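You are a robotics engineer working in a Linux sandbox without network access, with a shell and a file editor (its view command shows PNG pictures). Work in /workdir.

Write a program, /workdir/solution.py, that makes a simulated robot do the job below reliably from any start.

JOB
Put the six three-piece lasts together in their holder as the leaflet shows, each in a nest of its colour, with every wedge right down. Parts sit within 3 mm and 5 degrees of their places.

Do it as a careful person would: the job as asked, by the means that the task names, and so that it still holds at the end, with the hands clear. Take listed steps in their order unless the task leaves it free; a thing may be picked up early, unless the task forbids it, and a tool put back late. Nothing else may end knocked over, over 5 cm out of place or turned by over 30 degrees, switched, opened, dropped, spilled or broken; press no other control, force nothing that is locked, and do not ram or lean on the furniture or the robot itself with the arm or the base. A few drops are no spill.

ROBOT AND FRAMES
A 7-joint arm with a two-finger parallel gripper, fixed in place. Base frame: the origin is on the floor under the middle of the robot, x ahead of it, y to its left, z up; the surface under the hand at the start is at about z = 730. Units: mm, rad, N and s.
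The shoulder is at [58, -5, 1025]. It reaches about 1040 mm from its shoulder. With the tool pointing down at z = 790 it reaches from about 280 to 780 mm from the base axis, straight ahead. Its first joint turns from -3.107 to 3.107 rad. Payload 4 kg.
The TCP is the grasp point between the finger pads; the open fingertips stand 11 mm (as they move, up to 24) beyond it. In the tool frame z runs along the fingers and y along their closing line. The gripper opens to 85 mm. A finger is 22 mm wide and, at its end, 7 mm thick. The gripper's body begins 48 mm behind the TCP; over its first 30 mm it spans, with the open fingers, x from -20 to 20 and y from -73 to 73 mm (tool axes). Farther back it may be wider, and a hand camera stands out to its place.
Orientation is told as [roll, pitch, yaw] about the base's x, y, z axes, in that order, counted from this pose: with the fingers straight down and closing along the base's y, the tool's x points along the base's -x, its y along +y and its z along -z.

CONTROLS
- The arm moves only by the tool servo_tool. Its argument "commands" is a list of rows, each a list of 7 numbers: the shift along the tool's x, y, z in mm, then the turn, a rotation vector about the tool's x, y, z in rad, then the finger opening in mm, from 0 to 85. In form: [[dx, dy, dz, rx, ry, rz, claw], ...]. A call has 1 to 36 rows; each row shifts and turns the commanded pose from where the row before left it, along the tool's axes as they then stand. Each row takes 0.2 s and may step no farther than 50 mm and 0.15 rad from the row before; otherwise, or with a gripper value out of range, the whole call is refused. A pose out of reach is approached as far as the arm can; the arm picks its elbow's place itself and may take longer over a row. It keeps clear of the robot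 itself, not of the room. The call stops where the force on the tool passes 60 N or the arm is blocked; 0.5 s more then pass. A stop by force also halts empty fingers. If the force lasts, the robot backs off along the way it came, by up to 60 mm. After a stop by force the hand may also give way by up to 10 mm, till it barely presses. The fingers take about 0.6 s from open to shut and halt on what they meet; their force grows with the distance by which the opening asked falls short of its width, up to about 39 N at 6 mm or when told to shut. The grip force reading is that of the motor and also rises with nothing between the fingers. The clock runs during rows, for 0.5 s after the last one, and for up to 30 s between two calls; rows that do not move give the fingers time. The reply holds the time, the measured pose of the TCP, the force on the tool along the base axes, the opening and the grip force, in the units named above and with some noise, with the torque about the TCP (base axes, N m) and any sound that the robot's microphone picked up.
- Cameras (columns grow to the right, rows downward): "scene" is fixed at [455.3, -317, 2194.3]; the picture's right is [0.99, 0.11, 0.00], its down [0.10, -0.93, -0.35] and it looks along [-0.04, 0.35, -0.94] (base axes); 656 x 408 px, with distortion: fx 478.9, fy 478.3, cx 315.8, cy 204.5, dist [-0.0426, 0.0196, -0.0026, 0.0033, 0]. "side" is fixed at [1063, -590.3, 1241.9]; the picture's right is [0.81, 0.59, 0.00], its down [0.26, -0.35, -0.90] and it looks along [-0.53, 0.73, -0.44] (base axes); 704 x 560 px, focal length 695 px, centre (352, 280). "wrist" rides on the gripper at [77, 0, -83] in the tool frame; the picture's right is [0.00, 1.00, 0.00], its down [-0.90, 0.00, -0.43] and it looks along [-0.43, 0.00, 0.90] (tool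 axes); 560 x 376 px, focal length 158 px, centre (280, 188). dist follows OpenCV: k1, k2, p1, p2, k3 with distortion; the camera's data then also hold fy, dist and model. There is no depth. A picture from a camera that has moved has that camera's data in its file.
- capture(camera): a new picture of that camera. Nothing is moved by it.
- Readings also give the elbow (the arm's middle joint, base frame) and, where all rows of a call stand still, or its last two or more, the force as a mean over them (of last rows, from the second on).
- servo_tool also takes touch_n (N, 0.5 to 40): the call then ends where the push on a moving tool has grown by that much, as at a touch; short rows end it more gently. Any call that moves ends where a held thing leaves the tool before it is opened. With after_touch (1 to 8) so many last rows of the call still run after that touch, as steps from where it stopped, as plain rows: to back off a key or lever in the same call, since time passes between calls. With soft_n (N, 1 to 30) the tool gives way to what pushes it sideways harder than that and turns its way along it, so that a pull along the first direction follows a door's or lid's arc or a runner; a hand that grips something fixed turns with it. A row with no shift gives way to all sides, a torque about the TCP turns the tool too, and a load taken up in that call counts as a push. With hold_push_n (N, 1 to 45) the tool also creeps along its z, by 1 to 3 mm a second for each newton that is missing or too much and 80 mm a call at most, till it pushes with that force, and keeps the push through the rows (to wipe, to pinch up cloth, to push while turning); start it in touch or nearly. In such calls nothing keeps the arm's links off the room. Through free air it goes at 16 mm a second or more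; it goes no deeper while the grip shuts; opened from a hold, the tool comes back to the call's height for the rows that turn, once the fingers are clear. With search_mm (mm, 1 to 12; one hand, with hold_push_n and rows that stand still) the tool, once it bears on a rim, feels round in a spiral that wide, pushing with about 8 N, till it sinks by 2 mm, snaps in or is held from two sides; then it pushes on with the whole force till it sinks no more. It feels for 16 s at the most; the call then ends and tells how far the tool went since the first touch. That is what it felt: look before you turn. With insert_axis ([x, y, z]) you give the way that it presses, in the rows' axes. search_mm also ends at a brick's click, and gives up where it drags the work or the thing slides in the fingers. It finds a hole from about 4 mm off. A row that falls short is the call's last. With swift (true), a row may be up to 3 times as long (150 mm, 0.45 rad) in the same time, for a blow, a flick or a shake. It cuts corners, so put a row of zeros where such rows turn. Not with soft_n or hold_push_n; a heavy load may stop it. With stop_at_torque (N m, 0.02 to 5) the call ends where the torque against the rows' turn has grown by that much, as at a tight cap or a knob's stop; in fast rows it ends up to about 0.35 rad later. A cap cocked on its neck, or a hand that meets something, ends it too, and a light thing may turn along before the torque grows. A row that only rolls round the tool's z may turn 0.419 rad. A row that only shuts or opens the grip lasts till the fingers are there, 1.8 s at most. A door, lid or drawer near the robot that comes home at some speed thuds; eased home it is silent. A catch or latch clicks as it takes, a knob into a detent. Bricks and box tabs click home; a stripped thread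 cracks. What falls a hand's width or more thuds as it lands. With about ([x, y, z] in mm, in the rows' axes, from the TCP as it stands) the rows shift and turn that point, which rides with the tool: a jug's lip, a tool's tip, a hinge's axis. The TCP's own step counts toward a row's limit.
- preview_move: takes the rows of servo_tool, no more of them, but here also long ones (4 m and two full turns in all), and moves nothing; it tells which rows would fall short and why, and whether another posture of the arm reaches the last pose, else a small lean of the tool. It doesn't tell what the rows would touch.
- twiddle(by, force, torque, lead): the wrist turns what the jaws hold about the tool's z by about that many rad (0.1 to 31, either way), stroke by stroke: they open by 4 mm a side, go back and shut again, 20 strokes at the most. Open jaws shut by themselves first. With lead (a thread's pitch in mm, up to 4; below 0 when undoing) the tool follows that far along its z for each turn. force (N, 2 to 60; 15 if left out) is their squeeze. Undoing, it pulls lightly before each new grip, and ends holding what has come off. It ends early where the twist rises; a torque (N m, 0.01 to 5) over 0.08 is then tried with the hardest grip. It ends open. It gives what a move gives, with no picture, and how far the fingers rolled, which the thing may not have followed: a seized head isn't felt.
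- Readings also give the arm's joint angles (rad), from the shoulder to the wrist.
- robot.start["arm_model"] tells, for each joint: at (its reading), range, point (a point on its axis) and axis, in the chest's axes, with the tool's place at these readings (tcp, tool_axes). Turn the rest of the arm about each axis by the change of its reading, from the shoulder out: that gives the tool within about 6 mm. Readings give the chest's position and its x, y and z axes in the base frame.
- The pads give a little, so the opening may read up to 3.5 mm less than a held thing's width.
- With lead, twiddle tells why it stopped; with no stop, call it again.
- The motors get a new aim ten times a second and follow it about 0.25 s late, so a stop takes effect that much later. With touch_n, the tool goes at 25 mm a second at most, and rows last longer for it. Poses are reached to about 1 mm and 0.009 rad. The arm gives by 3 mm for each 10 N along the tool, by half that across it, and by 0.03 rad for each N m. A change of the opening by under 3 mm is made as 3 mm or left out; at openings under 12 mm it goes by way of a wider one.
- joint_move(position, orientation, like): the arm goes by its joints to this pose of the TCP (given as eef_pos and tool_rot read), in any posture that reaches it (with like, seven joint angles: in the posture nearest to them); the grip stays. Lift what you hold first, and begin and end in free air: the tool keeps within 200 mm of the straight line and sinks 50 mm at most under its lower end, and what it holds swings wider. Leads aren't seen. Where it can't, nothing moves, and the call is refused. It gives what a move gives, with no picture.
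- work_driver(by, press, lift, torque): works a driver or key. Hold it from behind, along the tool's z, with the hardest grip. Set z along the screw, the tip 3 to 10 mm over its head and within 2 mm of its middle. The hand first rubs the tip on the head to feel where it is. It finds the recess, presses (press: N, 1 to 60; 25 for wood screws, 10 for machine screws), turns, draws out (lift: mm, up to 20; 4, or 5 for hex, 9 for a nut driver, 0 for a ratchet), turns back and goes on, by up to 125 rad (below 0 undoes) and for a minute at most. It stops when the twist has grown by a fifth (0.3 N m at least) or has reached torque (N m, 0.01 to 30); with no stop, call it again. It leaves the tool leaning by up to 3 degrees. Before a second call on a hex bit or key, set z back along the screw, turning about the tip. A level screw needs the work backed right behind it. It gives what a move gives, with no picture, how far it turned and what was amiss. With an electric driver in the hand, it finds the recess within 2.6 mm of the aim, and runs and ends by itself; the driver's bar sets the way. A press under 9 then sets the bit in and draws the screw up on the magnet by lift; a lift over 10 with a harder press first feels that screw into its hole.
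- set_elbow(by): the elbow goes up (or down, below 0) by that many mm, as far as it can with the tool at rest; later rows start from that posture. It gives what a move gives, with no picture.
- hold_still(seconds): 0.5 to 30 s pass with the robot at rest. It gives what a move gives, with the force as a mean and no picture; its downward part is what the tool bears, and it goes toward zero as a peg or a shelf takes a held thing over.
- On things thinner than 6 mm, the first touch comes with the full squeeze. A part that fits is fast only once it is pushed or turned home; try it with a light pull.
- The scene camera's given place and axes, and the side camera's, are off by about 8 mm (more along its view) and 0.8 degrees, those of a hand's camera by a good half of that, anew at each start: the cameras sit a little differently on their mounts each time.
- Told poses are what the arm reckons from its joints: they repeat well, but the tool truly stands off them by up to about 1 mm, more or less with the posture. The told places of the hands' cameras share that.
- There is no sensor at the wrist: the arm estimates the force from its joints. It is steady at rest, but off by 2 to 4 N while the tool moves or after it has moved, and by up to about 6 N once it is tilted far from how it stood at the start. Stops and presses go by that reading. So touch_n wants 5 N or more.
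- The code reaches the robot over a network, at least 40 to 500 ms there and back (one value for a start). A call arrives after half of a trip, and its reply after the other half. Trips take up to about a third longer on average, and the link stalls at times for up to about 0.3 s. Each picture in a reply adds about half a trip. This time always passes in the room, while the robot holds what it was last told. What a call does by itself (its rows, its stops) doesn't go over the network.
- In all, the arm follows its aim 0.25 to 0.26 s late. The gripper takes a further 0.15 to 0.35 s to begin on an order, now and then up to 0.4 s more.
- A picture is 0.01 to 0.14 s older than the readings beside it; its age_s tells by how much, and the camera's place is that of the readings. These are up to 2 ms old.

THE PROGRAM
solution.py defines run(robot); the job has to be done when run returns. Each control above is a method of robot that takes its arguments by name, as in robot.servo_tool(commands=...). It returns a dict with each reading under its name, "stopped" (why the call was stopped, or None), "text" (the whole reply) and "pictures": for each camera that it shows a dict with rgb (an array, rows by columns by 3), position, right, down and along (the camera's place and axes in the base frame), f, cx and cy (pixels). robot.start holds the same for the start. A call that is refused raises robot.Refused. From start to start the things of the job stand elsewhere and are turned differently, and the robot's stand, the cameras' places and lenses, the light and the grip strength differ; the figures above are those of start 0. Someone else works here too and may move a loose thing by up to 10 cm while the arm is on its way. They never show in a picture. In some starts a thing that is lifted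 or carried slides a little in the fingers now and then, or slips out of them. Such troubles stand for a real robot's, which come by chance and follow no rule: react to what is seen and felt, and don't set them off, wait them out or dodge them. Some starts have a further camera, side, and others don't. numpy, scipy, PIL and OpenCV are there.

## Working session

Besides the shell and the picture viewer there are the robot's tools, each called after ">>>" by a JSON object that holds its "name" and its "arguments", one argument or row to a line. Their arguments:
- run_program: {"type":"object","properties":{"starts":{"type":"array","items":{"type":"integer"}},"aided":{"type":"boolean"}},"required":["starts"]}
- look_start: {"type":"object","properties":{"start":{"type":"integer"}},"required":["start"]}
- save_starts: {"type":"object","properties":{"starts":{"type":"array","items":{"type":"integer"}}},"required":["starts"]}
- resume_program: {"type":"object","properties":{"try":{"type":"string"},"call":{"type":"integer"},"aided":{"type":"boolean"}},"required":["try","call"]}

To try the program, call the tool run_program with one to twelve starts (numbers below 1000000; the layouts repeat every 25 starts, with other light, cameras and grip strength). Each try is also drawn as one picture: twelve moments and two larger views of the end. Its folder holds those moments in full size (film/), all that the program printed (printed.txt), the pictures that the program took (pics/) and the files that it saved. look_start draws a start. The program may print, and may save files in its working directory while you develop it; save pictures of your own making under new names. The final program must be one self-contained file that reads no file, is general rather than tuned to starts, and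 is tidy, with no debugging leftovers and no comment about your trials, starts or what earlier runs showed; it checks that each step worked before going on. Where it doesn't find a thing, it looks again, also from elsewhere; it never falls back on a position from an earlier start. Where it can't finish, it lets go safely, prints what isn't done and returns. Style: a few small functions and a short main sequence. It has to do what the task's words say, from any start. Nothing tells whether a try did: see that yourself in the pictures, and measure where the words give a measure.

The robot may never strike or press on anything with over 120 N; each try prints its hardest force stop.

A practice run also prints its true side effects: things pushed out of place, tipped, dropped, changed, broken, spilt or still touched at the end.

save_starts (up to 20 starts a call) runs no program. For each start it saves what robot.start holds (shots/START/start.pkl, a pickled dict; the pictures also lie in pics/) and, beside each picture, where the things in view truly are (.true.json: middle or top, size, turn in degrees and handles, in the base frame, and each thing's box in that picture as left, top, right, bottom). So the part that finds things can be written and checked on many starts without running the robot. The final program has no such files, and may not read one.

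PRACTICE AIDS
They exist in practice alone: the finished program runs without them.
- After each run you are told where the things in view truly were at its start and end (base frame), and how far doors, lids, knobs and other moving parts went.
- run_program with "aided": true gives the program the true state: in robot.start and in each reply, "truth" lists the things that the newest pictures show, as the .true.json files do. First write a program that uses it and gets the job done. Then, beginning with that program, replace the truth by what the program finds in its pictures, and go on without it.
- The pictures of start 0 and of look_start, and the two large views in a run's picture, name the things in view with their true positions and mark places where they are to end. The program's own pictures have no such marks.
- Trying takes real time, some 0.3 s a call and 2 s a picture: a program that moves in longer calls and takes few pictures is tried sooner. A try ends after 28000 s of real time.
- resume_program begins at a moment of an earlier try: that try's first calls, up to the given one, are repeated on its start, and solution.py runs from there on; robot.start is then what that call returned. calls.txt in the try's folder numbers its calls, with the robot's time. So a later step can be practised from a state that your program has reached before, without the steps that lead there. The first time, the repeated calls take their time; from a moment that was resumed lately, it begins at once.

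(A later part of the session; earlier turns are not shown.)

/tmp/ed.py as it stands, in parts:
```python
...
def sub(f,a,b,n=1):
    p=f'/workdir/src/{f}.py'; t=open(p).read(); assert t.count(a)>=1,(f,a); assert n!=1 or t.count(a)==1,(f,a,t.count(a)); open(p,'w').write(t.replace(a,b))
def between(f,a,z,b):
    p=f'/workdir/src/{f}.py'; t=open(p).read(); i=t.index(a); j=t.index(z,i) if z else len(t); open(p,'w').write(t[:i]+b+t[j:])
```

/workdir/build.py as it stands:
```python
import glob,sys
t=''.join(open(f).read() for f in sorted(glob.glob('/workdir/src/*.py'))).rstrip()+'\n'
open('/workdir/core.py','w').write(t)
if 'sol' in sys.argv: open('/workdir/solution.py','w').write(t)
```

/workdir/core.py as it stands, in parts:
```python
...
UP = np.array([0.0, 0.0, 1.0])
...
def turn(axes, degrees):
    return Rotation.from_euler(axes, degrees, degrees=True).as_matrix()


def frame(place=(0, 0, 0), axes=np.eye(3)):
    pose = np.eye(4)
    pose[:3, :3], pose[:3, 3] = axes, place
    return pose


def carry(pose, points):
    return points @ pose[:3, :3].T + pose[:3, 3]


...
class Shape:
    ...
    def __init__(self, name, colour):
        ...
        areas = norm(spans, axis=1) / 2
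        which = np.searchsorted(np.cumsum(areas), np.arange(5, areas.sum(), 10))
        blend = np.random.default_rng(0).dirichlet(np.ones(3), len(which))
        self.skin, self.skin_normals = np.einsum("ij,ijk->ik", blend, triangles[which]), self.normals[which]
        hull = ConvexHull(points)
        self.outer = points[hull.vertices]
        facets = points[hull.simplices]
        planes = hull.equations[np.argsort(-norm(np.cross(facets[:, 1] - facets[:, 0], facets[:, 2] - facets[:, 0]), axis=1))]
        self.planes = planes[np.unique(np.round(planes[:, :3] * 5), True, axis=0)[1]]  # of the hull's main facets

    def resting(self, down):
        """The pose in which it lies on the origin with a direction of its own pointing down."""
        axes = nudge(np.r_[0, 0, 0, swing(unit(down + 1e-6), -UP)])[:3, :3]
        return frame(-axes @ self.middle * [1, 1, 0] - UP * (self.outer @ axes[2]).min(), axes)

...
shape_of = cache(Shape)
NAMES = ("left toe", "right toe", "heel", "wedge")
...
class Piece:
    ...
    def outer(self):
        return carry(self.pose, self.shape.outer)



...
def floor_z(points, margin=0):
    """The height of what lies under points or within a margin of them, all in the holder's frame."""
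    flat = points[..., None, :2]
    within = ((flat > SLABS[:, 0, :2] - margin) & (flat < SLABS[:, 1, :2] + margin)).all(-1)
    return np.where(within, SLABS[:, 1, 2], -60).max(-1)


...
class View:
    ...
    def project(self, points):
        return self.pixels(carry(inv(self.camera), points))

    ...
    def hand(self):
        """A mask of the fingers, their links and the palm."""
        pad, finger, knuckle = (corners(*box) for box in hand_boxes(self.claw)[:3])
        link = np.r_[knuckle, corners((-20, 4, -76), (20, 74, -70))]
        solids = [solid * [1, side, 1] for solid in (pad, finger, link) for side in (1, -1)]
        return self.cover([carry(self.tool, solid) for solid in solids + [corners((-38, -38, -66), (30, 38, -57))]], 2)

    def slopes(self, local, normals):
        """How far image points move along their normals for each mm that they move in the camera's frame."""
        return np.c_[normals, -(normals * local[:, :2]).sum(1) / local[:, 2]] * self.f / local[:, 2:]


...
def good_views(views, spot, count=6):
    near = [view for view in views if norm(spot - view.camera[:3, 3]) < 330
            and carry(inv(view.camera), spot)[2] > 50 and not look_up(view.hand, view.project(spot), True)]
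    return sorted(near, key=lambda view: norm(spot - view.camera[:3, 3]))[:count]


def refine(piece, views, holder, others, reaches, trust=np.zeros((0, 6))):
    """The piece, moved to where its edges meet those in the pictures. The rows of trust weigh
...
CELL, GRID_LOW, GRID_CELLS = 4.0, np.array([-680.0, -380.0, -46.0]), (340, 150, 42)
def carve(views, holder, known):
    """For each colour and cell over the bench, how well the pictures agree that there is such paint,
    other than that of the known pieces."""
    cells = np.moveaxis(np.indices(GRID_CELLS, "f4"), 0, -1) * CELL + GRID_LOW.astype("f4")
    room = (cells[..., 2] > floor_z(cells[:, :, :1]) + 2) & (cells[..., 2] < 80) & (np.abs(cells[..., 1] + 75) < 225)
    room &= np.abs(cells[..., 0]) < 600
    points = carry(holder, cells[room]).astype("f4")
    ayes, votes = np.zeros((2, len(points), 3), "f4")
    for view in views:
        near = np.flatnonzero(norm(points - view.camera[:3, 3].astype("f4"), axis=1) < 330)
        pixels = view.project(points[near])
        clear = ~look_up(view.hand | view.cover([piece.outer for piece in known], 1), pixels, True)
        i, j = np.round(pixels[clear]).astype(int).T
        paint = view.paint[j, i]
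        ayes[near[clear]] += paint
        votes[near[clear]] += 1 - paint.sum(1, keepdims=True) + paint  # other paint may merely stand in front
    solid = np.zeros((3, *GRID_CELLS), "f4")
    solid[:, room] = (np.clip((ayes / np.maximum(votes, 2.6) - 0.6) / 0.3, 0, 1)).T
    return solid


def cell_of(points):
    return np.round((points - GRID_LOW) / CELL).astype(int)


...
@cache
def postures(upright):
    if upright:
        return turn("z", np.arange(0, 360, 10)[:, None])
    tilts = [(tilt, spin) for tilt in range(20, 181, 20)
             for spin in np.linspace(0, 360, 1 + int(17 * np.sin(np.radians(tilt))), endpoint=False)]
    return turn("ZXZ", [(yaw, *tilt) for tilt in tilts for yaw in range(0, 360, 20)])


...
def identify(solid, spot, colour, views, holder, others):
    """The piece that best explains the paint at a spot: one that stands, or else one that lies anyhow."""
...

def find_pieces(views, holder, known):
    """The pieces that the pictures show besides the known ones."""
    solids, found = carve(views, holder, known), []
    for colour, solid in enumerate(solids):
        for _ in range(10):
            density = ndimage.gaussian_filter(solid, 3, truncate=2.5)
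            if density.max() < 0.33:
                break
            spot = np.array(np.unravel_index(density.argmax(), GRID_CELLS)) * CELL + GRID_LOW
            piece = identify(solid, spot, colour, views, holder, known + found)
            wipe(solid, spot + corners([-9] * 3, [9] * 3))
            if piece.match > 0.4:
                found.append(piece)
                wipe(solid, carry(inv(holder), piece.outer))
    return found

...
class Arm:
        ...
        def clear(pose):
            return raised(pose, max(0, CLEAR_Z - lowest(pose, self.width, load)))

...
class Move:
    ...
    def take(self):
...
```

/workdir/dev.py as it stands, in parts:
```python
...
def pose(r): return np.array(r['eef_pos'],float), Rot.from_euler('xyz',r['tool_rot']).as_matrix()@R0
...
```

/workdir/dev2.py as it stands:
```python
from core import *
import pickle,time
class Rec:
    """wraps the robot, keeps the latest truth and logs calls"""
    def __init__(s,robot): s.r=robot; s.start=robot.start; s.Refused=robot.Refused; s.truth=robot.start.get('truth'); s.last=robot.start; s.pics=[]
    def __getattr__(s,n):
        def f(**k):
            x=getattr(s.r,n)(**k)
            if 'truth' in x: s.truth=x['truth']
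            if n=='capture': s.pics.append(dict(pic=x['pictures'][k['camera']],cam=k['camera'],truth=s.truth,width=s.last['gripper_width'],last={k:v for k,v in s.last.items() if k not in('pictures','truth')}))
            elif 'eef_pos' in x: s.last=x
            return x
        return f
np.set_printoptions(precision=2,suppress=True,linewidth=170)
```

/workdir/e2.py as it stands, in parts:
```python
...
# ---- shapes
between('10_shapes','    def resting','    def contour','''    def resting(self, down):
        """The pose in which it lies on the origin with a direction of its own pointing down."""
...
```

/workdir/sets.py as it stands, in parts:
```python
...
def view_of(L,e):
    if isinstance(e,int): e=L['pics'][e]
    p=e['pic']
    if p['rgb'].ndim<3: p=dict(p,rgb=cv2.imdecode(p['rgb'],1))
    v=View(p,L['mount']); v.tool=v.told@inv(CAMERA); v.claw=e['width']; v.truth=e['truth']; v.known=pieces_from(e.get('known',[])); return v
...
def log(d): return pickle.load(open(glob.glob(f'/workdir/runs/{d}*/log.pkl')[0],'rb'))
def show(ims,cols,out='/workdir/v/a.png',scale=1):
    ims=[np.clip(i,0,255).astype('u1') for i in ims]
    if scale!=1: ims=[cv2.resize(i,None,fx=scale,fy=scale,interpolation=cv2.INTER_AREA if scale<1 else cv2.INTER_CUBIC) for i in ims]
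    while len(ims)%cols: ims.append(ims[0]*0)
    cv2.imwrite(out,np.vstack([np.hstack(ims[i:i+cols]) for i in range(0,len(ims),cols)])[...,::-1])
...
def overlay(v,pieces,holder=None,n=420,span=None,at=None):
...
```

View /workdir/v/a.png

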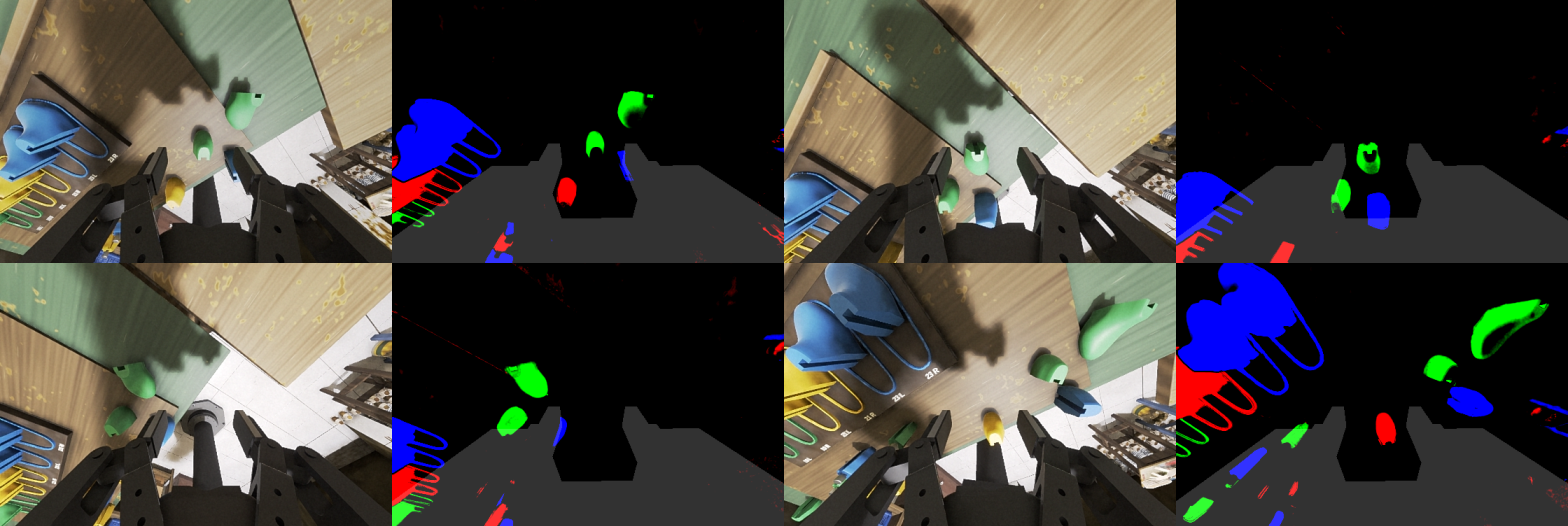

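```bash
cd /workdir && export OMP_NUM_THREADS=1 OPENBLAS_NUM_THREADS=1; cut -c1-170 runs/018_start18/notes.txt | grep -v -E " (low|anchor|grip|elbow|pre|conf) " | head -120
```

```text
35|88 >> yellow right toe nest 3 [219.4 453.3 758.0] lean 5.52 5.00 [674.4 339.8] up 1.00 1.00 c 5.90
37|118 hold 0.83 [1.4 0.5 0.2] [-0.0 0.3 0.7] 47.20
38|123 hold 0.79 [-0.1 0.4 0.2] [-0.3 0.2 -0.0] 47.20
39|125 hold 0.80 [0.1 -0.1 0.1] [-0.1 0.2 -0.4] 47.20
40|132 !! it is not seen where it was set down
44|141 >> blue right toe nest 5 [378.5 533.7 758.6] lean 20.08 20.00 [791.2 221.4] up 1.00 1.00 c 11.13
46|153 hold 0.73 [-0.4 -0.2 0.3] [0.4 1.0 0.1] 52.30
47|158 hold 0.78 [0.2 0.0 -0.0] [0.1 0.2 -0.5] 52.30
47|161 stop stopped in row 6: the held thing left the tool; the commande [1.7 1.7 8.8] 0.68 [-0.7 0.9 2.5] [0.3 1.2 0.2 0.6 -0.4 1.1 0.7]
47|161 !! it slipped out
47|162 stop stopped in row 2: the held thing left the tool; the commande [56.3 -58.0 7.1] 21.17 [0.0 0.2 1.0] [0.3 1.2 0.2 0.5 -0.4 1.2 0.6]
51|170 new 17 ((blue right toe 0.76 [811.8 242.2 774.7] 1.00))
51|170 >> blue right toe nest 5 [811.8 242.2 774.7] lean 20.42 20.00 [791.2 221.4] up 1.00 1.00 c 10.63
53|181 hold 0.76 [-0.0 -0.0 -0.0] [-0.4 1.2 -1.5] 52.30
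54|183 hold 0.81 [-0.7 0.1 0.4] [-0.0 -0.4 0.1] 52.30
55|185 hold 0.82 [0.7 0.0 -0.4] [-0.2 0.4 -0.2] 52.30
56|192 >> green left toe nest None [331.7 669.7 756.1] lean 4.63 5.00 [325.1 621.2] up 1.00 1.00 c 3.01
58|216 hold 0.68 [-0.7 0.1 0.7] [0.8 0.5 0.1] 47.60
59|220 hold 0.80 [0.1 -0.2 -0.8] [-0.2 -0.7 0.6] 47.60
60|222 hold 0.77 [0.7 0.1 -0.4] [0.1 0.4 -0.3] 47.60
61|229 >> green left toe nest 0 [359.2 621.0 756.5] lean 15.18 15.00 [498.7 516.9] up 1.00 1.00 c 6.17
63|244 hold 0.79 [-0.1 -0.5 0.8] [0.2 1.1 -0.8] 47.20
64|249 hold 0.74 [-0.9 -0.0 0.6] [-0.1 -0.0 -0.6] 47.20
65|251 hold 0.63 [-0.0 -0.1 0.1] [0.1 0.1 -0.1] 47.20
66|258 >> green right toe nest None [884.5 170.6 755.6] lean 25.55 25.00 [368.6 535.7] up 1.00 1.00 c 9.57
68|276 hold 0.71 [-0.9 -0.6 0.9] [0.1 -0.3 -0.5] 66.70
69|285 hold 0.58 [-0.3 -0.2 -0.0] [1.1 -0.7 -0.0] 66.70
69|285 slid 0.60 [-1.0 0.1 2.9] 6.53
70|288 hold 0.65 [0.5 0.5 -0.7] [-0.4 -0.3 -0.7] 66.70
71|295 >> green right toe nest 1 [386.8 563.0 756.4] lean 5.17 5.00 [557.5 458.1] up 1.00 1.00 c 6.03
73|308 hold 0.67 [-0.3 0.4 0.5] [0.8 1.2 0.4] 48.40
74|311 hold 0.68 [-1.0 0.2 0.2] [-0.3 -1.3 -0.9] 48.40
75|314 hold 0.70 [0.8 -0.6 1.2] [-1.9 1.3 1.0] 48.00
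76|320 >> yellow left toe nest None [973.2 16.4 749.8] lean 46.14 45.00 [376.2 589.0] up 1.00 1.00 c 2.80
78|336 hold 0.73 [-0.6 0.1 0.4] [0.6 -0.2 -1.8] 51.90
79|346 hold 0.85 [0.2 -0.1 -0.1] [0.1 -0.2 1.0] 51.90
80|348 hold 0.83 [0.2 0.1 -0.4] [-0.1 -0.2 -0.4] 51.90
81|355 >> yellow left toe nest 2 [358.9 620.7 757.6] lean 5.09 5.00 [615.6 398.6] up 1.00 1.00 c 6.84
83|366 hold 0.81 [0.0 -0.3 -0.1] [0.1 0.7 -1.1] 51.10
84|370 hold 0.74 [-0.8 0.2 0.6] [0.1 0.6 -0.5] 51.10
85|372 hold 0.76 [0.4 -0.4 -0.2] [0.2 0.4 -0.1] 51.10
86|379 >> blue left toe nest None [810.8 52.3 758.8] lean 9.71 10.00 [339.0 587.6] up 1.00 1.00 c 3.30
88|399 hold 0.58 [2.0 -0.9 -0.1] [-2.3 0.9 1.4] 72.90
88|399 slid 0.63 [-0.2 -2.1 3.1] 5.42
89|406 hold 0.72 [0.8 0.5 -1.6] [-1.0 -1.8 -0.9] 72.90
90|409 hold 0.69 [0.3 -0.1 -0.4] [-0.3 0.2 -1.3] 72.90
91|416 >> blue left toe nest 4 [360.8 621.4 758.9] lean 15.06 15.00 [732.4 280.2] up 1.00 1.00 c 7.70
93|428 hold 0.76 [-0.7 -0.8 0.4] [-0.1 1.5 -0.6] 52.60
94|433 hold 0.77 [-1.1 0.2 0.4] [-0.2 -0.7 -0.2] 52.60
95|435 hold 0.72 [0.5 0.2 -0.5] [0.1 0.1 0.9] 52.60
106|466 review ((0.69 0.38) (0.72 0.38) (0.75 0.13) (0.73 0.40) (0.71 0.35) (0.76 0.32))
106|466 >> blue heel nest 4 [719.4 -25.3 764.7] lean 4.77 5.00 [732.4 280.2] up 1.00 1.00 c 1.34
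108|481 hold 0.75 [-0.1 0.4 0.2] [-0.1 0.9 -0.5] 43.30
109|486 hold 0.70 [-0.3 -0.1 0.2] [-0.0 -0.0 0.2] 43.30
110|488 hold 0.74 [-0.1 -0.2 0.2] [0.2 0.2 0.5] 43.30
111|494 >> yellow heel nest 3 [340.3 382.3 763.6] lean 0.74 0.00 [674.4 339.8] up 1.00 1.00 c 1.29
113|509 hold 0.71 [1.1 0.2 0.1] [-0.2 1.2 -0.4] 40.60
114|515 hold 0.74 [-1.1 0.0 0.9] [-0.1 -0.2 -0.1] 40.60
115|518 hold 0.78 [0.7 0.1 -1.2] [0.2 -0.5 -0.7] 40.60
116|524 >> yellow heel nest 2 [722.1 110.1 764.4] lean 0.97 0.00 [615.6 398.6] up 1.00 1.00 c 2.02
118|539 hold 0.73 [0.8 0.1 0.4] [-1.0 -0.1 0.5] 40.60
118|546 stop stopped in row 32: the held thing left the tool; the command [-0.5 0.8 -0.5] 0.35 [0.4 0.0 -0.5] [0.6 1.0 -0.2 0.8 0.1 1.3 0.1]
118|546 !! the way was blocked
122|576 lost yellow heel 0.01 [721.5 108.6 755.9]
126|590 new 17 ((yellow heel 0.75 [605.7 390.1 780.3] 1.00))
126|590 >> yellow heel nest 2 [605.7 390.1 780.3] lean 4.60 5.00 [615.6 398.6] up 1.00 1.00 c 1.34
128|601 hold 0.72 [-0.5 0.6 0.4] [1.4 1.7 -0.7] 41.00
129|603 hold 0.71 [-0.6 -0.0 0.3] [0.3 -0.4 -0.3] 41.00
130|605 hold 0.73 [0.5 -0.2 -0.0] [0.1 0.7 0.4] 41.00
131|612 >> green heel nest 1 [832.2 -99.4 751.7] lean 19.05 20.00 [557.5 458.1] up 1.00 1.00 c 1.89
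133|624 hold 0.74 [0.0 0.3 -0.0] [0.4 1.4 -0.6] 37.40
134|630 hold 0.72 [0.1 0.2 -0.3] [0.1 -0.2 -0.8] 37.40
134|632 stop stopped in row 6: the held thing left the tool; the commande [0.0 0.6 -0.8] 0.25 [-1.5 -0.7 -0.5] [0.7 0.8 -0.1 1.4 0.1 0.6 -0.0]
134|632 !! the way was blocked
138|656 lost green heel 0.02 [832.5 -99.5 743.8]
142|670 new 17 ((green heel 0.61 [533.8 389.7 771.7] -0.02))
142|670 >> green heel nest None [196.3 579.1 756.3] lean 12.09 5.00 [389.0 588.3] up 0.96 1.00 c 1.07
144|697 hold 0.54 [-0.5 0.4 -0.0] [0.7 -0.4 -0.8] 44.10
144|697 slid 0.55 [-1.1 0.5 0.8] 1.51
144|703 stop stopped in row 20: the held thing left the tool; the command [-102.6 6.5 1.1] 101.10 [-0.8 -0.2 0.1] [1.1 0.9 -0.2 1.1 0.1 1.2 -0.5]
144|703 !! the way was blocked
148|727 lost green heel 0.04 [195.3 579.4 750.1]
152|739 new 17 ((green heel 0.75 [291.6 637.8 757.6] -0.31))
152|739 >> green heel nest None [533.8 389.7 771.7] lean 21.46 50.00 [278.3 560.9] up -0.02 0.94 c 3.36
154|764 hold 0.74 [-0.5 -1.2 1.5] [-1.3 0.8 0.5] 38.20
155|773 hold 0.24 [-1.4 0.1 -1.0] [-1.5 -3.4 0.8] 38.20
155|773 slid 0.47 [-4.5 0.1 1.5] 9.58
156|777 hold 0.50 [0.3 0.2 -0.5] [0.1 -0.5 0.2] 38.20
156|777 slid 0.50 [0.5 0.2 -0.7] 0.89
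160|798 new 17 ((green heel 0.72 [251.9 552.4 762.5] 1.00))
160|798 >> green heel nest 1 [251.9 552.4 762.5] lean 5.51 5.00 [557.5 458.1] up 1.00 1.00 c 1.40
162|809 hold 0.63 [-0.5 -0.0 0.6] [0.2 0.5 1.4] 37.80
163|813 hold 0.65 [-0.2 0.4 0.3] [-0.2 -0.1 -1.2] 37.80
164|815 hold 0.61 [-0.2 0.1 0.2] [0.4 -0.1 -0.8] 37.80
165|822 >> green heel nest 1 [541.4 443.1 778.0] lean 5.07 5.00 [557.5 458.1] up 1.00 1.00 c 1.40
167|831 hold 0.65 [-1.0 0.5 0.1] [-0.5 -0.6 -0.5] 37.40
168|833 hold 0.67 [0.0 -0.1 -0.2] [-0.1 -0.1 0.5] 37.40
169|835 hold 0.70 [-0.5 0.1 0.7] [0.2 2.5 -1.0] 37.40
170|842 >> green heel nest None [291.6 637.8 757.6] lean 37.32 39.06 [273.7 514.2] up -0.31 -0.21 c 3.14
172|866 hold 0.75 [0.2 0.0 0.7] [-0.3 -0.1 0.3] 57.30
173|876 hold 0.77 [0.9 0.3 -1.6] [0.5 -5.7 -1.8] 57.30
174|879 hold 0.57 [2.1 0.4 -1.0] [-0.4 -3.2 -0.3] 57.30
174|879 slid 0.62 [0.0 -0.5 2.3] 4.32
178|898 new 17 ((green heel 0.42 [256.7 500.6 751.2] -0.06))
178|898 >> green heel nest None [256.7 500.6 751.2] lean 33.17 40.00 [750.7 35.0] up -0.06 0.94 c 2.31
179|909 !! things are not where they were
183|923 >> green heel nest None [256.5 500.5 751.1] lean 31.85 40.00 [750.7 35.0] up -0.03 0.94 c 5.41
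184|930 !! things are not where they were
215|1009 new 17 ((green heel 0.40 [259.0 497.6 751.1] -0.07))
219|1024 new 17 ((green heel 0.43 [256.2 500.4 751.7] -0.03))
219|1024 >> green heel nest None [256.2 500.4 751.7] lean 31.71 40.00 [249.5 532.7] up -0.03 0.94 c 5.41
220|1032 !! things are not where they were
224|1045 lost green heel 0.42 [256.2 500.4 751.7]
224|1045 >> blue heel nest None [318.2 457.1 765.1] lean 0.25 0.00 [358.4 630.5] up 1.00 1.00 c 1.75
226|1077 hold 0.83 [-1.4 -0.3 2.1] [0.4 5.2 1.3] 43.30
227|1085 hold 0.72 [0.9 0.1 -1.2] [-0.8 -4.2 -0.9] 43.30
228|1087 hold 0.73 [1.3 -0.1 -1.1] [0.0 -0.6 -0.1] 43.30
229|1094 >> blue heel nest 5 [345.0 606.5 765.4] lean 9.93 10.00 [791.2 221.4] up 1.00 1.00 c 1.43
231|1107 hold 0.72 [-0.7 0.3 0.5] [0.2 0.6 -1.3] 43.30
232|1112 hold 0.78 [-1.4 -0.1 0.8] [0.0 4.4 0.3] 43.30
```

```bash
cd /workdir && export OMP_NUM_THREADS=1 OPENBLAS_NUM_THREADS=1; python3 - <<'E'
from sets import *
import core
L=log('018_start18'); H=L['holder']
vs=[view_of(L,k) for k in range(174,178)]
p=[p for p in view_of(L,178).known if norm(p.middle-[256,500,751])<15][0]
print([t for t in vs[-1].truth if norm(np.array(t['centre'])-p.middle)<40], carry(inv(H),p.middle), p.outer[:,2].min())
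ims=[overlay(v,[p],n=350,span=110) for v in vs]
for v in vs:
    c=v.project(p.middle); s=350/110; ims.append(cv2.warpAffine(v.paint[...,[1,0,2]]*255+v.hand[...,None]*50.,np.array([[s,0,175-s*c[0]],[0,s,175-s*c[1]]]),(350,350)))
show(ims,4)
known=[q for q in view_of(L,178).known if norm(q.middle-p.middle)>5]
sol=carve(vs,H,known)
R=core.refine
def rf(*a,**k):
    q=R(*a,**k); print(q.shape.name,round(q.match,2),q.middle,q.pose[2,:3],len(a[4]),'from',a[0].middle); return q
core.refine=rf
d=ndimage.gaussian_filter(sol[0],3,truncate=2.5); sp=np.array(np.unravel_index(d.argmax(),GRID_CELLS))*CELL+GRID_LOW
print(d.max(),carry(H,sp))
identify(sol[0],sp,0,vs,H,known)
E
```

```text
[{'name': 'last heel', 'centre': [253.0, 496.0, 757.0], 'size': [38.0, 39.0, 52.0], 'yaw': 121.0, 'tilt': 93, 'foot_top_z': [737.0, 777.0]}] [-367.51 -196.98   -4.41] 731.9269941422267
0.48955512 [259.84 504.52 757.61]
green heel 0.21 [260.09 501.34 759.21] [ 0.12 -0.12  0.99] 5 from [259.84 498.86 762.02]
green heel 0.17 [258.19 502.84 763.  ] [-0.17 -0.19  0.97] 5 from [254.19 504.52 762.02]
green wedge 0.13 [255.8  506.75 762.14] [-0.03 -0.05  1.  ] 5 from [254.19 504.52 764.78]
green wedge 0.12 [257.74 505.8  762.83] [-0.04  0.02  1.  ] 5 from [259.84 504.52 764.78]
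green heel 0.25 [260.42 501.48 758.89] [ 0.14 -0.11  0.98] 5 from [260.09 501.34 759.21]
green heel 0.2 [258.66 502.37 762.45] [-0.24 -0.19  0.95] 5 from [258.19 502.84 763.  ]
green heel 0.32 [256.93 499.08 754.94] [-0.89  0.45 -0.06] 5 from [257.02 496.03 759.01]
green heel 0.37 [258.28 497.76 751.99] [ 0.99  0.08 -0.07] 5 from [254.19 498.86 758.48]
green wedge 0.22 [253.43 499.18 754.91] [-0.51  0.85  0.12] 5 from [254.19 498.86 756.15]
green heel 0.36 [256.78 499.63 750.88] [-1.   -0.08 -0.03] 5 from [257.02 496.03 758.48]
green heel 0.28 [257.57 498.62 757.62] [ 0.85  0.51 -0.13] 5 from [257.02 501.69 759.01]
green wedge 0.24 [253.39 500.95 756.32] [ 0.94  0.27 -0.18] 5 from [254.19 498.86 759.27]
green heel 0.17 [253.5  496.44 754.39] [-0.99  0.02  0.11] 5 from [254.19 498.86 758.48]
green heel 0.18 [254.51 496.19 757.13] [0.78 0.61 0.14] 5 from [257.02 496.03 759.01]
green wedge 0.23 [253.93 499.82 759.14] [ 0.67  0.71 -0.22] 5 from [254.19 498.86 758.47]
green wedge 0.22 [255.83 496.28 757.96] [0.94 0.33 0.05] 5 from [254.19 498.86 759.27]
green wedge 0.23 [254.86 498.74 750.98] [-0.31 -0.95 -0.01] 5 from [254.19 498.86 755.17]
green wedge 0.22 [253.05 499.02 758.3 ] [ 0.63 -0.76  0.18] 5 from [254.19 498.86 758.41]
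green heel 0.38 [258.51 497.66 751.8 ] [ 1.    0.07 -0.06] 5 from [258.28 497.76 751.99]
green heel 0.37 [256.68 499.93 750.82] [-1.   -0.05 -0.03] 5 from [256.78 499.63 750.88]
green heel 0.33 [256.82 499.19 754.51] [-0.9   0.43 -0.06] 5 from [256.93 499.08 754.94]
green heel 0.34 [257.75 498.44 756.  ] [ 0.87  0.48 -0.12] 5 from [257.57 498.62 757.62]
green wedge 0.28 [253.07 501.35 755.86] [ 0.94  0.29 -0.18] 5 from [253.39 500.95 756.32]
green wedge 0.25 [253.75 499.71 759.35] [ 0.66  0.71 -0.26] 5 from [253.93 499.82 759.14]
```

View /workdir/v/a.png

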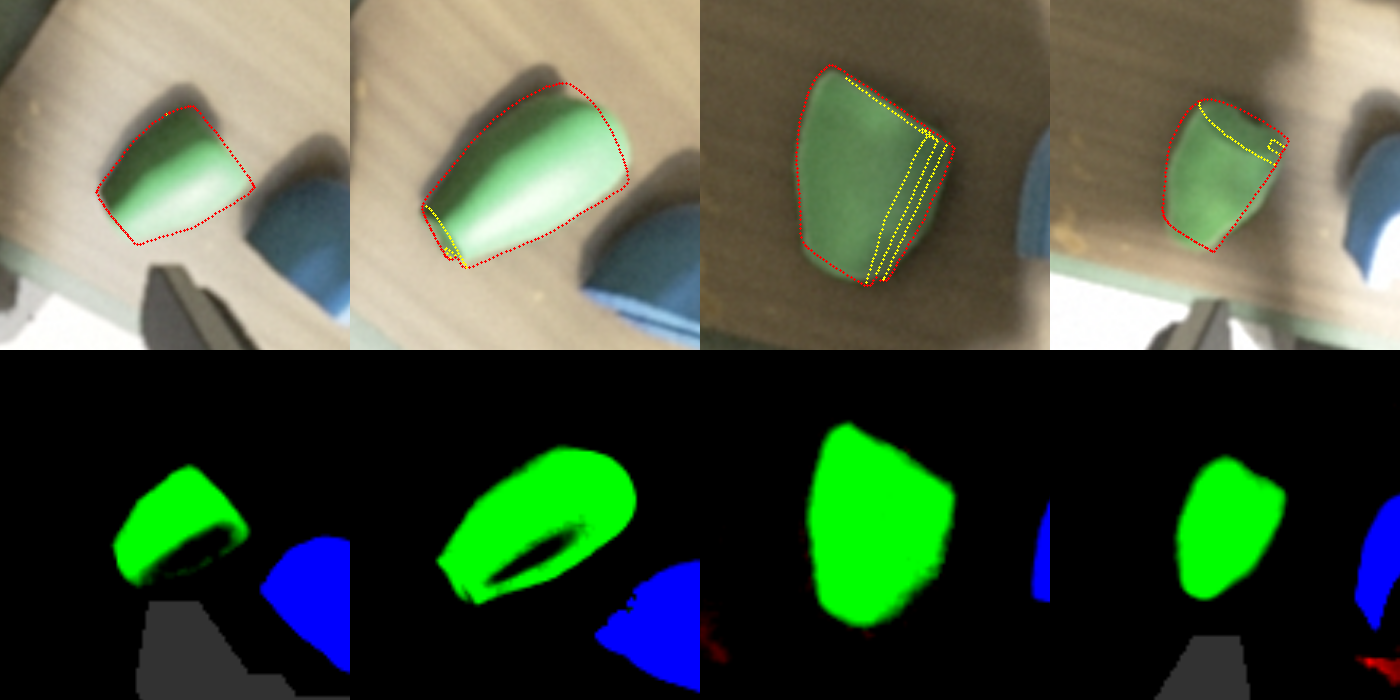

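```bash
cd /workdir && grep -n -A2 -B1 "left the tool" runs/018_start18/calls.txt | cut -c1-420 | head -40; ls runs/018_start18; tail -5 runs/018_start18/printed.txt
```

```text
calls.txt
film
film.png
log.pkl
notes.txt
pics
printed.txt
solution.py
The green heel was not moved as planned: things are not where they were.
The green heel was not moved as planned: things are not where they were.
The green heel was not moved as planned: things are not where they were.
The green heel was not moved as planned: things are not where they were.
Stopped, as a piece cannot be found or taken. Not done: green heel in nest 1, green wedge in nest 1, green wedge in nest 2, yellow wedge in nest 3, yellow wedge in nest 4, blue wedge in nest 5, blue wedge in nest 6.
```

```bash
cd /workdir && export OMP_NUM_THREADS=1; head -5 runs/018_start18/calls.txt | cut -c1-300; python3 - <<'E'
from sets import *
L=log('018_start18')
for k in (46,47,48,117,118,119,134,144):
    e=L['pics'][k]; print(k,e['tag'],e['width'],e['last']['finger_force'],e['last']['time'])
print(L['pics'][47]['last']['text'])
print([ (k,e['last']['text']) for k,e in enumerate(L['pics']) if e['last']['stopped']][:3])
E
awk '$2>540 && $2<580' runs/018_start18/calls.txt | cut -c1-200 | head; tail -32 runs/018_start18/notes.txt | cut -c1-170
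```

```text
1 0.1 s capture
2 7.4 s servo_tool
3 7.6 s capture
4 13.5 s servo_tool
5 13.6 s capture
46 carry_to 52.3 21.8 157.9
47 look_at 0.0 16.8 162.0
48 look_at 0.0 16.7 164.7
117 bring 40.6 21.9 539.2
118 look_at 14.0 0.1 567.6
119 look_at 14.0 0.0 570.1
134 look_at 14.0 0.1 647.8
144 look_at 14.0 0.0 719.3
time: 162.0
eef_pos: [814.8, 245.2, 864.2]
tool_rot: [0.014, 0.333, -2.358]
force: [0.0, 0.2, 1.0]
wrist_torque: [-0.16, -0.04, -0.16]
gripper_width: 0.0
finger_force: 16.8
joint angles: [0.297, 1.182, 0.211, 0.482, -0.379, 1.206, 0.623]
elbow: [434.0, 108.0, 1182.9]
joints allow a turn about the tool's z of: [3.665, -2.618]
chest position: [-0.1, -0.0, 1024.9]
chest axes: [[1.0, 0.0, 0.0], [0.0, 1.0, 0.0], [0.0, 0.0, 1.0]]
stopped in row 2: the held thing left the tool; the commanded pose is now the measured one
[(47, "time: 162.0\neef_pos: [814.8, 245.2, 864.2]\ntool_rot: [0.014, 0.333, -2.358]\nforce: [0.0, 0.2, 1.0]\nwrist_torque: [-0.16, -0.04, -0.16]\ngripper_width: 0.0\nfinger_force: 16.8\njoint angles: [0.297, 1.182, 0.211, 0.482, -0.379, 1.206, 0.623]\nelbow: [434.0, 108.0, 1182.9]\njoints allow a turn about the tool's z of: [3.665, -2.618]\nchest position: [-0.1, -0.0, 1024.9]\nchest axes: [[1.0, 0.0, 0.0], [0.0, 1.0, 0.0], [0.0, 0.0, 1.0]]\nstopped in row 2: the held thing left the tool; the commanded pose is now the measured one")]
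316 546.5 s servo_tool
317 553.8 s servo_tool
318 558.3 s servo_tool
319 559.5 s servo_tool
320 561.0 s servo_tool
321 567.6 s servo_tool
322 567.8 s capture
323 570.1 s servo_tool
324 570.2 s capture
325 573.0 s servo_tool
232|1112 hold 0.78 [-1.4 -0.1 0.8] [0.0 4.4 0.3] 43.30
233|1115 hold 0.79 [0.2 0.1 0.1] [-0.0 0.4 -0.3] 43.30
233|1115 anchor [-0.3 0.2 0.9] 0.05
233|1119 low -3 [0.3 -0.2 -1.6] [-0.1 -0.2] 0.21 False [1.6 -0.7 1.9]
234|1122 conf 0.59 [-0.0 0.6 -0.1] 0.26
261|1183 new 17 ((green heel 0.42 [258.8 497.5 752.0] -0.07))
265|1195 new 17 ((green heel 0.43 [256.6 500.2 750.5] -0.03))
265|1195 >> green heel nest None [256.6 500.2 750.5] lean 12.19 60.00 [295.6 503.8] up -0.03 0.94 c 2.17
266|1206 pre 0.31 [1.0 -0.8 0.5] 0.11 False
266|1206 !! things are not where they were
270|1221 new 17 ((green heel 0.41 [256.5 500.4 749.8] -0.01))
270|1221 >> green heel nest None [256.5 500.4 749.8] lean 10.74 60.00 [292.7 575.0] up -0.01 0.94 c 2.17
271|1232 pre 0.33 [1.4 -1.0 0.5] 0.12 False
271|1232 !! things are not where they were
275|1246 >> green heel nest None [256.5 500.3 750.1] lean 11.34 60.00 [308.8 503.8] up -0.02 0.94 c 2.17
276|1256 pre 0.36 [1.4 -0.8 0.6] 0.12 False
276|1256 !! things are not where they were
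280|1271 new 17 ((green heel 0.44 [256.6 500.2 750.2] -0.02))
280|1271 >> green heel nest None [256.6 500.2 750.2] lean 41.08 30.00 [325.7 623.6] up -0.02 0.94 c 6.64
281|1284 pre 0.32 [0.1 -0.9 -0.0] 0.21 False
281|1284 !! things are not where they were
285|1299 lost green heel 0.41 [256.6 500.2 750.2]
285|1299 new 17 ((green heel 0.41 [256.6 500.4 749.8] -0.03))
285|1299 >> green heel nest None [256.6 500.4 749.8] lean 11.76 60.00 [292.7 575.0] up -0.03 0.94 c 2.17
286|1311 pre 0.36 [1.7 -0.7 0.7] 0.13 False
286|1311 !! things are not where they were
344|1460 new 17 ((green heel 0.41 [257.4 498.8 756.0] -0.02))
348|1475 new 17 ((green heel 0.41 [256.5 500.2 749.9] -0.01))
348|1475 >> green heel nest None [256.5 500.2 749.9] lean 10.55 60.00 [236.3 531.2] up -0.01 0.94 c 2.17
349|1486 pre 0.40 [1.4 -0.9 0.5] 0.11 False
349|1486 !! things are not where they were
353|1500 lost green heel 0.38 [256.5 500.2 749.9]
```

```bash
cd /workdir && rm -rf src_018 && cp -r src src_018 && cat ed.py && cat > e4.py <<'E'
from ed import *
sub('10_shapes','''  # of the hull's main facets
''','''  # of the hull's main facets
        feet = self.middle - planes[:, :3] * (planes @ np.r_[self.middle, 1])[:, None]
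        downs = planes[(feet @ planes[:, :3].T + planes[:, 3]).max(1) < 0.05, :3]
        self.sides = downs[~np.tril(downs @ downs.T > 0.94, -1).any(1)]  # the directions in which it can lie down
''')
between('35_find','@cache\ndef postures','def find_pieces','''@cache
def postures(shape):
    """Sets of axes for a shape: standing, lying on each side that it can lie on, and leaning anyhow."""
    yaws = turn("z", np.arange(0, 360, 10)[:, None])
    tilts = [(tilt, spin) for tilt in range(20, 181, 20)
             for spin in np.linspace(0, 360, 1 + int(17 * np.sin(np.radians(tilt))), endpoint=False)]
    return ([yaws], [yaws @ shape.resting(down)[:3, :3] for down in shape.sides],
            [turn("ZXZ", [(yaw, *tilt) for tilt in tilts for yaw in range(0, 360, 20)])])


def rough_poses(solid, spot, shape, all_axes, count):
    """The poses (holder's frame) near a spot at which the shape fills the carved cells best."""
    every = len(shape.skin) // 160
    skin, normals = shape.skin[::every] - shape.middle, shape.skin_normals[::every]
    probes, weights = np.r_[skin - 2 * normals, skin + 6 * normals], np.repeat([1, -1], len(skin)) / len(skin)
    shifts = np.array(list(product(range(-16, 17, 4), range(-16, 17, 4), [0]))) + np.r_[spot[:2], 0]
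    shifts[:, 2] = floor_z(shifts)
    strides = np.array([GRID_CELLS[1] * GRID_CELLS[2], GRID_CELLS[2], 1])
    bases, rated = cell_of(shifts) @ strides, []
    for axes in all_axes:
        lift = -UP * ((shape.outer - shape.middle) @ axes[2]).min()
        offsets = np.round((probes @ axes.T + lift) / CELL).astype(int) @ strides
        scores = solid.take(bases[:, None] + offsets, mode="clip") @ weights
        rated.append((scores.max(), frame(shifts[scores.argmax()] + lift - axes @ shape.middle, axes)))
    chosen = []
    for score, pose in sorted(rated, key=lambda pair: -pair[0]):
        if len(chosen) < count and all(np.trace(pose[:3, :3].T @ other[:3, :3]) < 2.55 for _, other in chosen):
            chosen.append((score, pose))
    return chosen


def identify(solid, spot, colour, views, holder, others):
    """The piece that best explains the paint at a spot, without sinking into what it lies on."""
    def fitted(guess, views, reaches):
        piece = refine(guess, views, holder, others, reaches)
        outer = carry(inv(holder), piece.outer)
        piece.match -= 0.04 * max(0, (floor_z(outer, -5) - outer[:, 2]).max() - 3)
        return piece

    views, tried = good_views(views, carry(holder, spot)), []
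    for stage, (each, most) in enumerate(((2, 8), (2, 24), (8, 20))):
        guesses = [(score, Piece(shape, holder @ pose)) for shape in (shape_of(name, colour) for name in NAMES)
                   for axes in postures(shape)[stage] for score, pose in rough_poses(solid, spot, shape, axes, each)]
        guesses.sort(key=lambda pair: -pair[0])
        fits = [fitted(guess, views[:4], (10, 8, 7, 5, 4, 3)) for _, guess in guesses[:most]]
        tried += [fitted(fit, views, (5, 4, 3, 2, 1.5, 1.5)) for fit in sorted(fits, key=lambda fit: -fit.match)[:most // 4 + 1]]
        best = max(tried, key=lambda piece: piece.match)
        if best.match > 0.65:
            break
    return best


''')
sub('30_view','''    def slopes(self''','''    def bodies(self):
        """Like paint, but the bright places that a patch of paint bends round count as its highlights."""
        hulls = np.zeros((3, *self.rgb.shape[:2]), "u1")
        for colour, hull in enumerate(hulls):
            patches = cv2.morphologyEx((self.paint[..., colour] > 0.5).astype("u1"), cv2.MORPH_OPEN, np.ones((5, 5), "u1"))
            for patch in cv2.findContours(patches, cv2.RETR_EXTERNAL, cv2.CHAIN_APPROX_SIMPLE)[0]:
                cv2.fillConvexPoly(hull, cv2.convexHull(patch), 1)
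        pale = (self.rgb.min(2) > 140) & (self.paint.max(2) < 0.9)
        return np.maximum(self.paint, np.moveaxis(hulls * pale, 0, 2) * np.float32(0.9))

    def slopes(self''')
sub('35_find','paint = view.paint[j, i]','paint = view.bodies()[j, i]')
sub('35_find','1 - paint.sum(1, keepdims=True) + paint','np.maximum(1 - paint.sum(1, keepdims=True), 0) + paint')
E
python3 e4.py && python3 build.py && cat > t_case.py <<'E'
from sets import *
import core,sys
CASES=[('018_start18',range(174,178),178,(256,500,751)),('018_start4',range(161,188),187,(32,-680,762)),('018_start4',range(8,35),35,(32,-680,762)),
 ('018_start18',range(138,142),142,(534,390,772)),('018_start18',range(148,152),152,(292,638,758)),('018_start18',range(122,126),126,(606,390,780)),('018_start18',range(47,51),51,(812,242,775))]
R=core.refine; calls=[]
def rf(*a,**k):
    q=R(*a,**k); calls.append((q,a[4][-1])); return q
core.refine=rf
for run,ks,kk,spot in CASES:
    L=log(run); H=L['holder']; vs=[view_of(L,k) for k in ks]
    known=[q for q in view_of(L,kk).known if norm(q.middle-spot)>22]; t=time.time(); calls.clear()
    P=find_pieces(vs,H,known)
    tr=[(t['centre'],t['yaw'],t['tilt']) for t in vs[-1].truth if norm(np.array(t['centre'])-spot)<30]
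    print(run,'%.0fs'%(time.time()-t),len(calls),[(p.shape.name,round(p.match,2),p.middle,p.pose[2,:3]) for p in P],tr)
    print('    ',sorted([(round(float(q.match),2),q.shape.name[-7:]) for q,r in calls if r<2])[::-1][:7])
E
export OMP_NUM_THREADS=1 OPENBLAS_NUM_THREADS=1; python3 -c "
from dev2 import *
for n in NAMES: print(n,shape_of(n,0).sides.round(1).tolist())"; python3 t_case.py
```

```text
import re
def sub(f,a,b,n=1):
    p=f'/workdir/src/{f}.py'; t=open(p).read(); assert t.count(a)>=1,(f,a); assert n!=1 or t.count(a)==1,(f,a,t.count(a)); open(p,'w').write(t.replace(a,b))
def between(f,a,z,b):
    p=f'/workdir/src/{f}.py'; t=open(p).read(); i=t.index(a); j=t.index(z,i) if z else len(t); open(p,'w').write(t[:i]+b+t[j:])
left toe [[-0.0, -1.0, 0.0], [0.0, -0.0, -1.0], [0.9, -0.0, 0.3], [-0.5, 0.6, 0.7], [0.1, 0.6, 0.8]]
right toe [[-0.0, -1.0, 0.0], [0.0, -0.0, -1.0], [-0.9, -0.0, 0.3], [0.5, 0.6, 0.7], [-0.1, 0.6, 0.8]]
heel [[0.0, 1.0, 0.0], [-0.0, -0.0, -1.0], [-0.0, -0.0, 1.0], [0.4, -0.9, 0.3], [-0.4, -0.9, 0.3]]
wedge [[-1.0, -0.0, 0.3], [1.0, 0.0, 0.3], [0.3, 0.9, -0.0], [-0.3, 0.9, -0.0], [-0.3, -0.9, -0.0], [0.3, -0.9, -0.0], [-1.0, 0.0, -0.1], [1.0, -0.0, -0.1], [0.0, 0.0, -1.0], [-0.0, -0.0, 1.0]]
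018_start18 3s 42 [('green heel', np.float64(0.77), array([256.88, 498.76, 756.08]), array([-0.01, -1.  , -0.08]))] [([253.0, 496.0, 757.0], 121.0, 93)]
     [(0.77, 'en heel'), (0.32, 'en heel'), (0.28, 'en heel'), (0.24, 'n wedge'), (0.24, 'n wedge'), (0.23, 'n wedge'), (0.17, 'ght toe')]
018_start4 3s 11 [('green right toe', np.float64(0.74), array([  32.47, -684.64,  752.81]), array([0.13, 0.14, 0.98]))] [([32.0, -680.0, 762.0], 0.0, 11)]
     [(0.74, 'ght toe'), (0.48, 'eft toe'), (0.25, 'n wedge')]
018_start4 3s 11 [('green right toe', np.float64(0.72), array([  32.39, -684.47,  752.9 ]), array([0.13, 0.14, 0.98]))] [([32.0, -680.0, 762.0], 0.0, 11)]
     [(0.72, 'ght toe'), (0.46, 'eft toe'), (0.34, 'eft toe')]
018_start18 6s 68 [('green heel', np.float64(0.61), array([534.07, 389.48, 772.38]), array([-1.  , -0.03, -0.03]))] [([529.0, 389.0, 773.0], -60.0, 92)]
     [(0.61, 'en heel'), (0.38, 'en heel'), (0.37, 'en heel'), (0.34, 'en heel'), (0.34, 'en heel'), (0.33, 'en heel'), (0.32, 'en heel')]
018_start18 7s 68 [('green heel', np.float64(0.78), array([291.32, 637.34, 757.58]), array([-0.9 ,  0.3 , -0.32]))] [([293.0, 637.0, 756.0], 176.0, 110)]
     [(0.78, 'en heel'), (0.44, 'en heel'), (0.43, 'en heel'), (0.41, 'en heel'), (0.41, 'en heel'), (0.38, 'en heel'), (0.31, 'en heel')]
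018_start18 2s 11 [('yellow heel', np.float64(0.75), array([605.64, 389.77, 780.79]), array([ 0.03, -0.01,  1.  ]))] [([603.0, 388.0, 783.0], -45.0, 0)]
     [(0.75, 'ow heel'), (0.31, 'eft toe'), (0.25, 'ow heel')]
018_start18 1s 11 [('blue right toe', np.float64(0.76), array([811.69, 242.56, 775.31]), array([-0.02,  0.01,  1.  ]))] [([816.0, 246.0, 785.0], -46.0, 0)]
     [(0.76, 'ght toe'), (0.57, 'eft toe'), (0.41, 'ue heel')]
```

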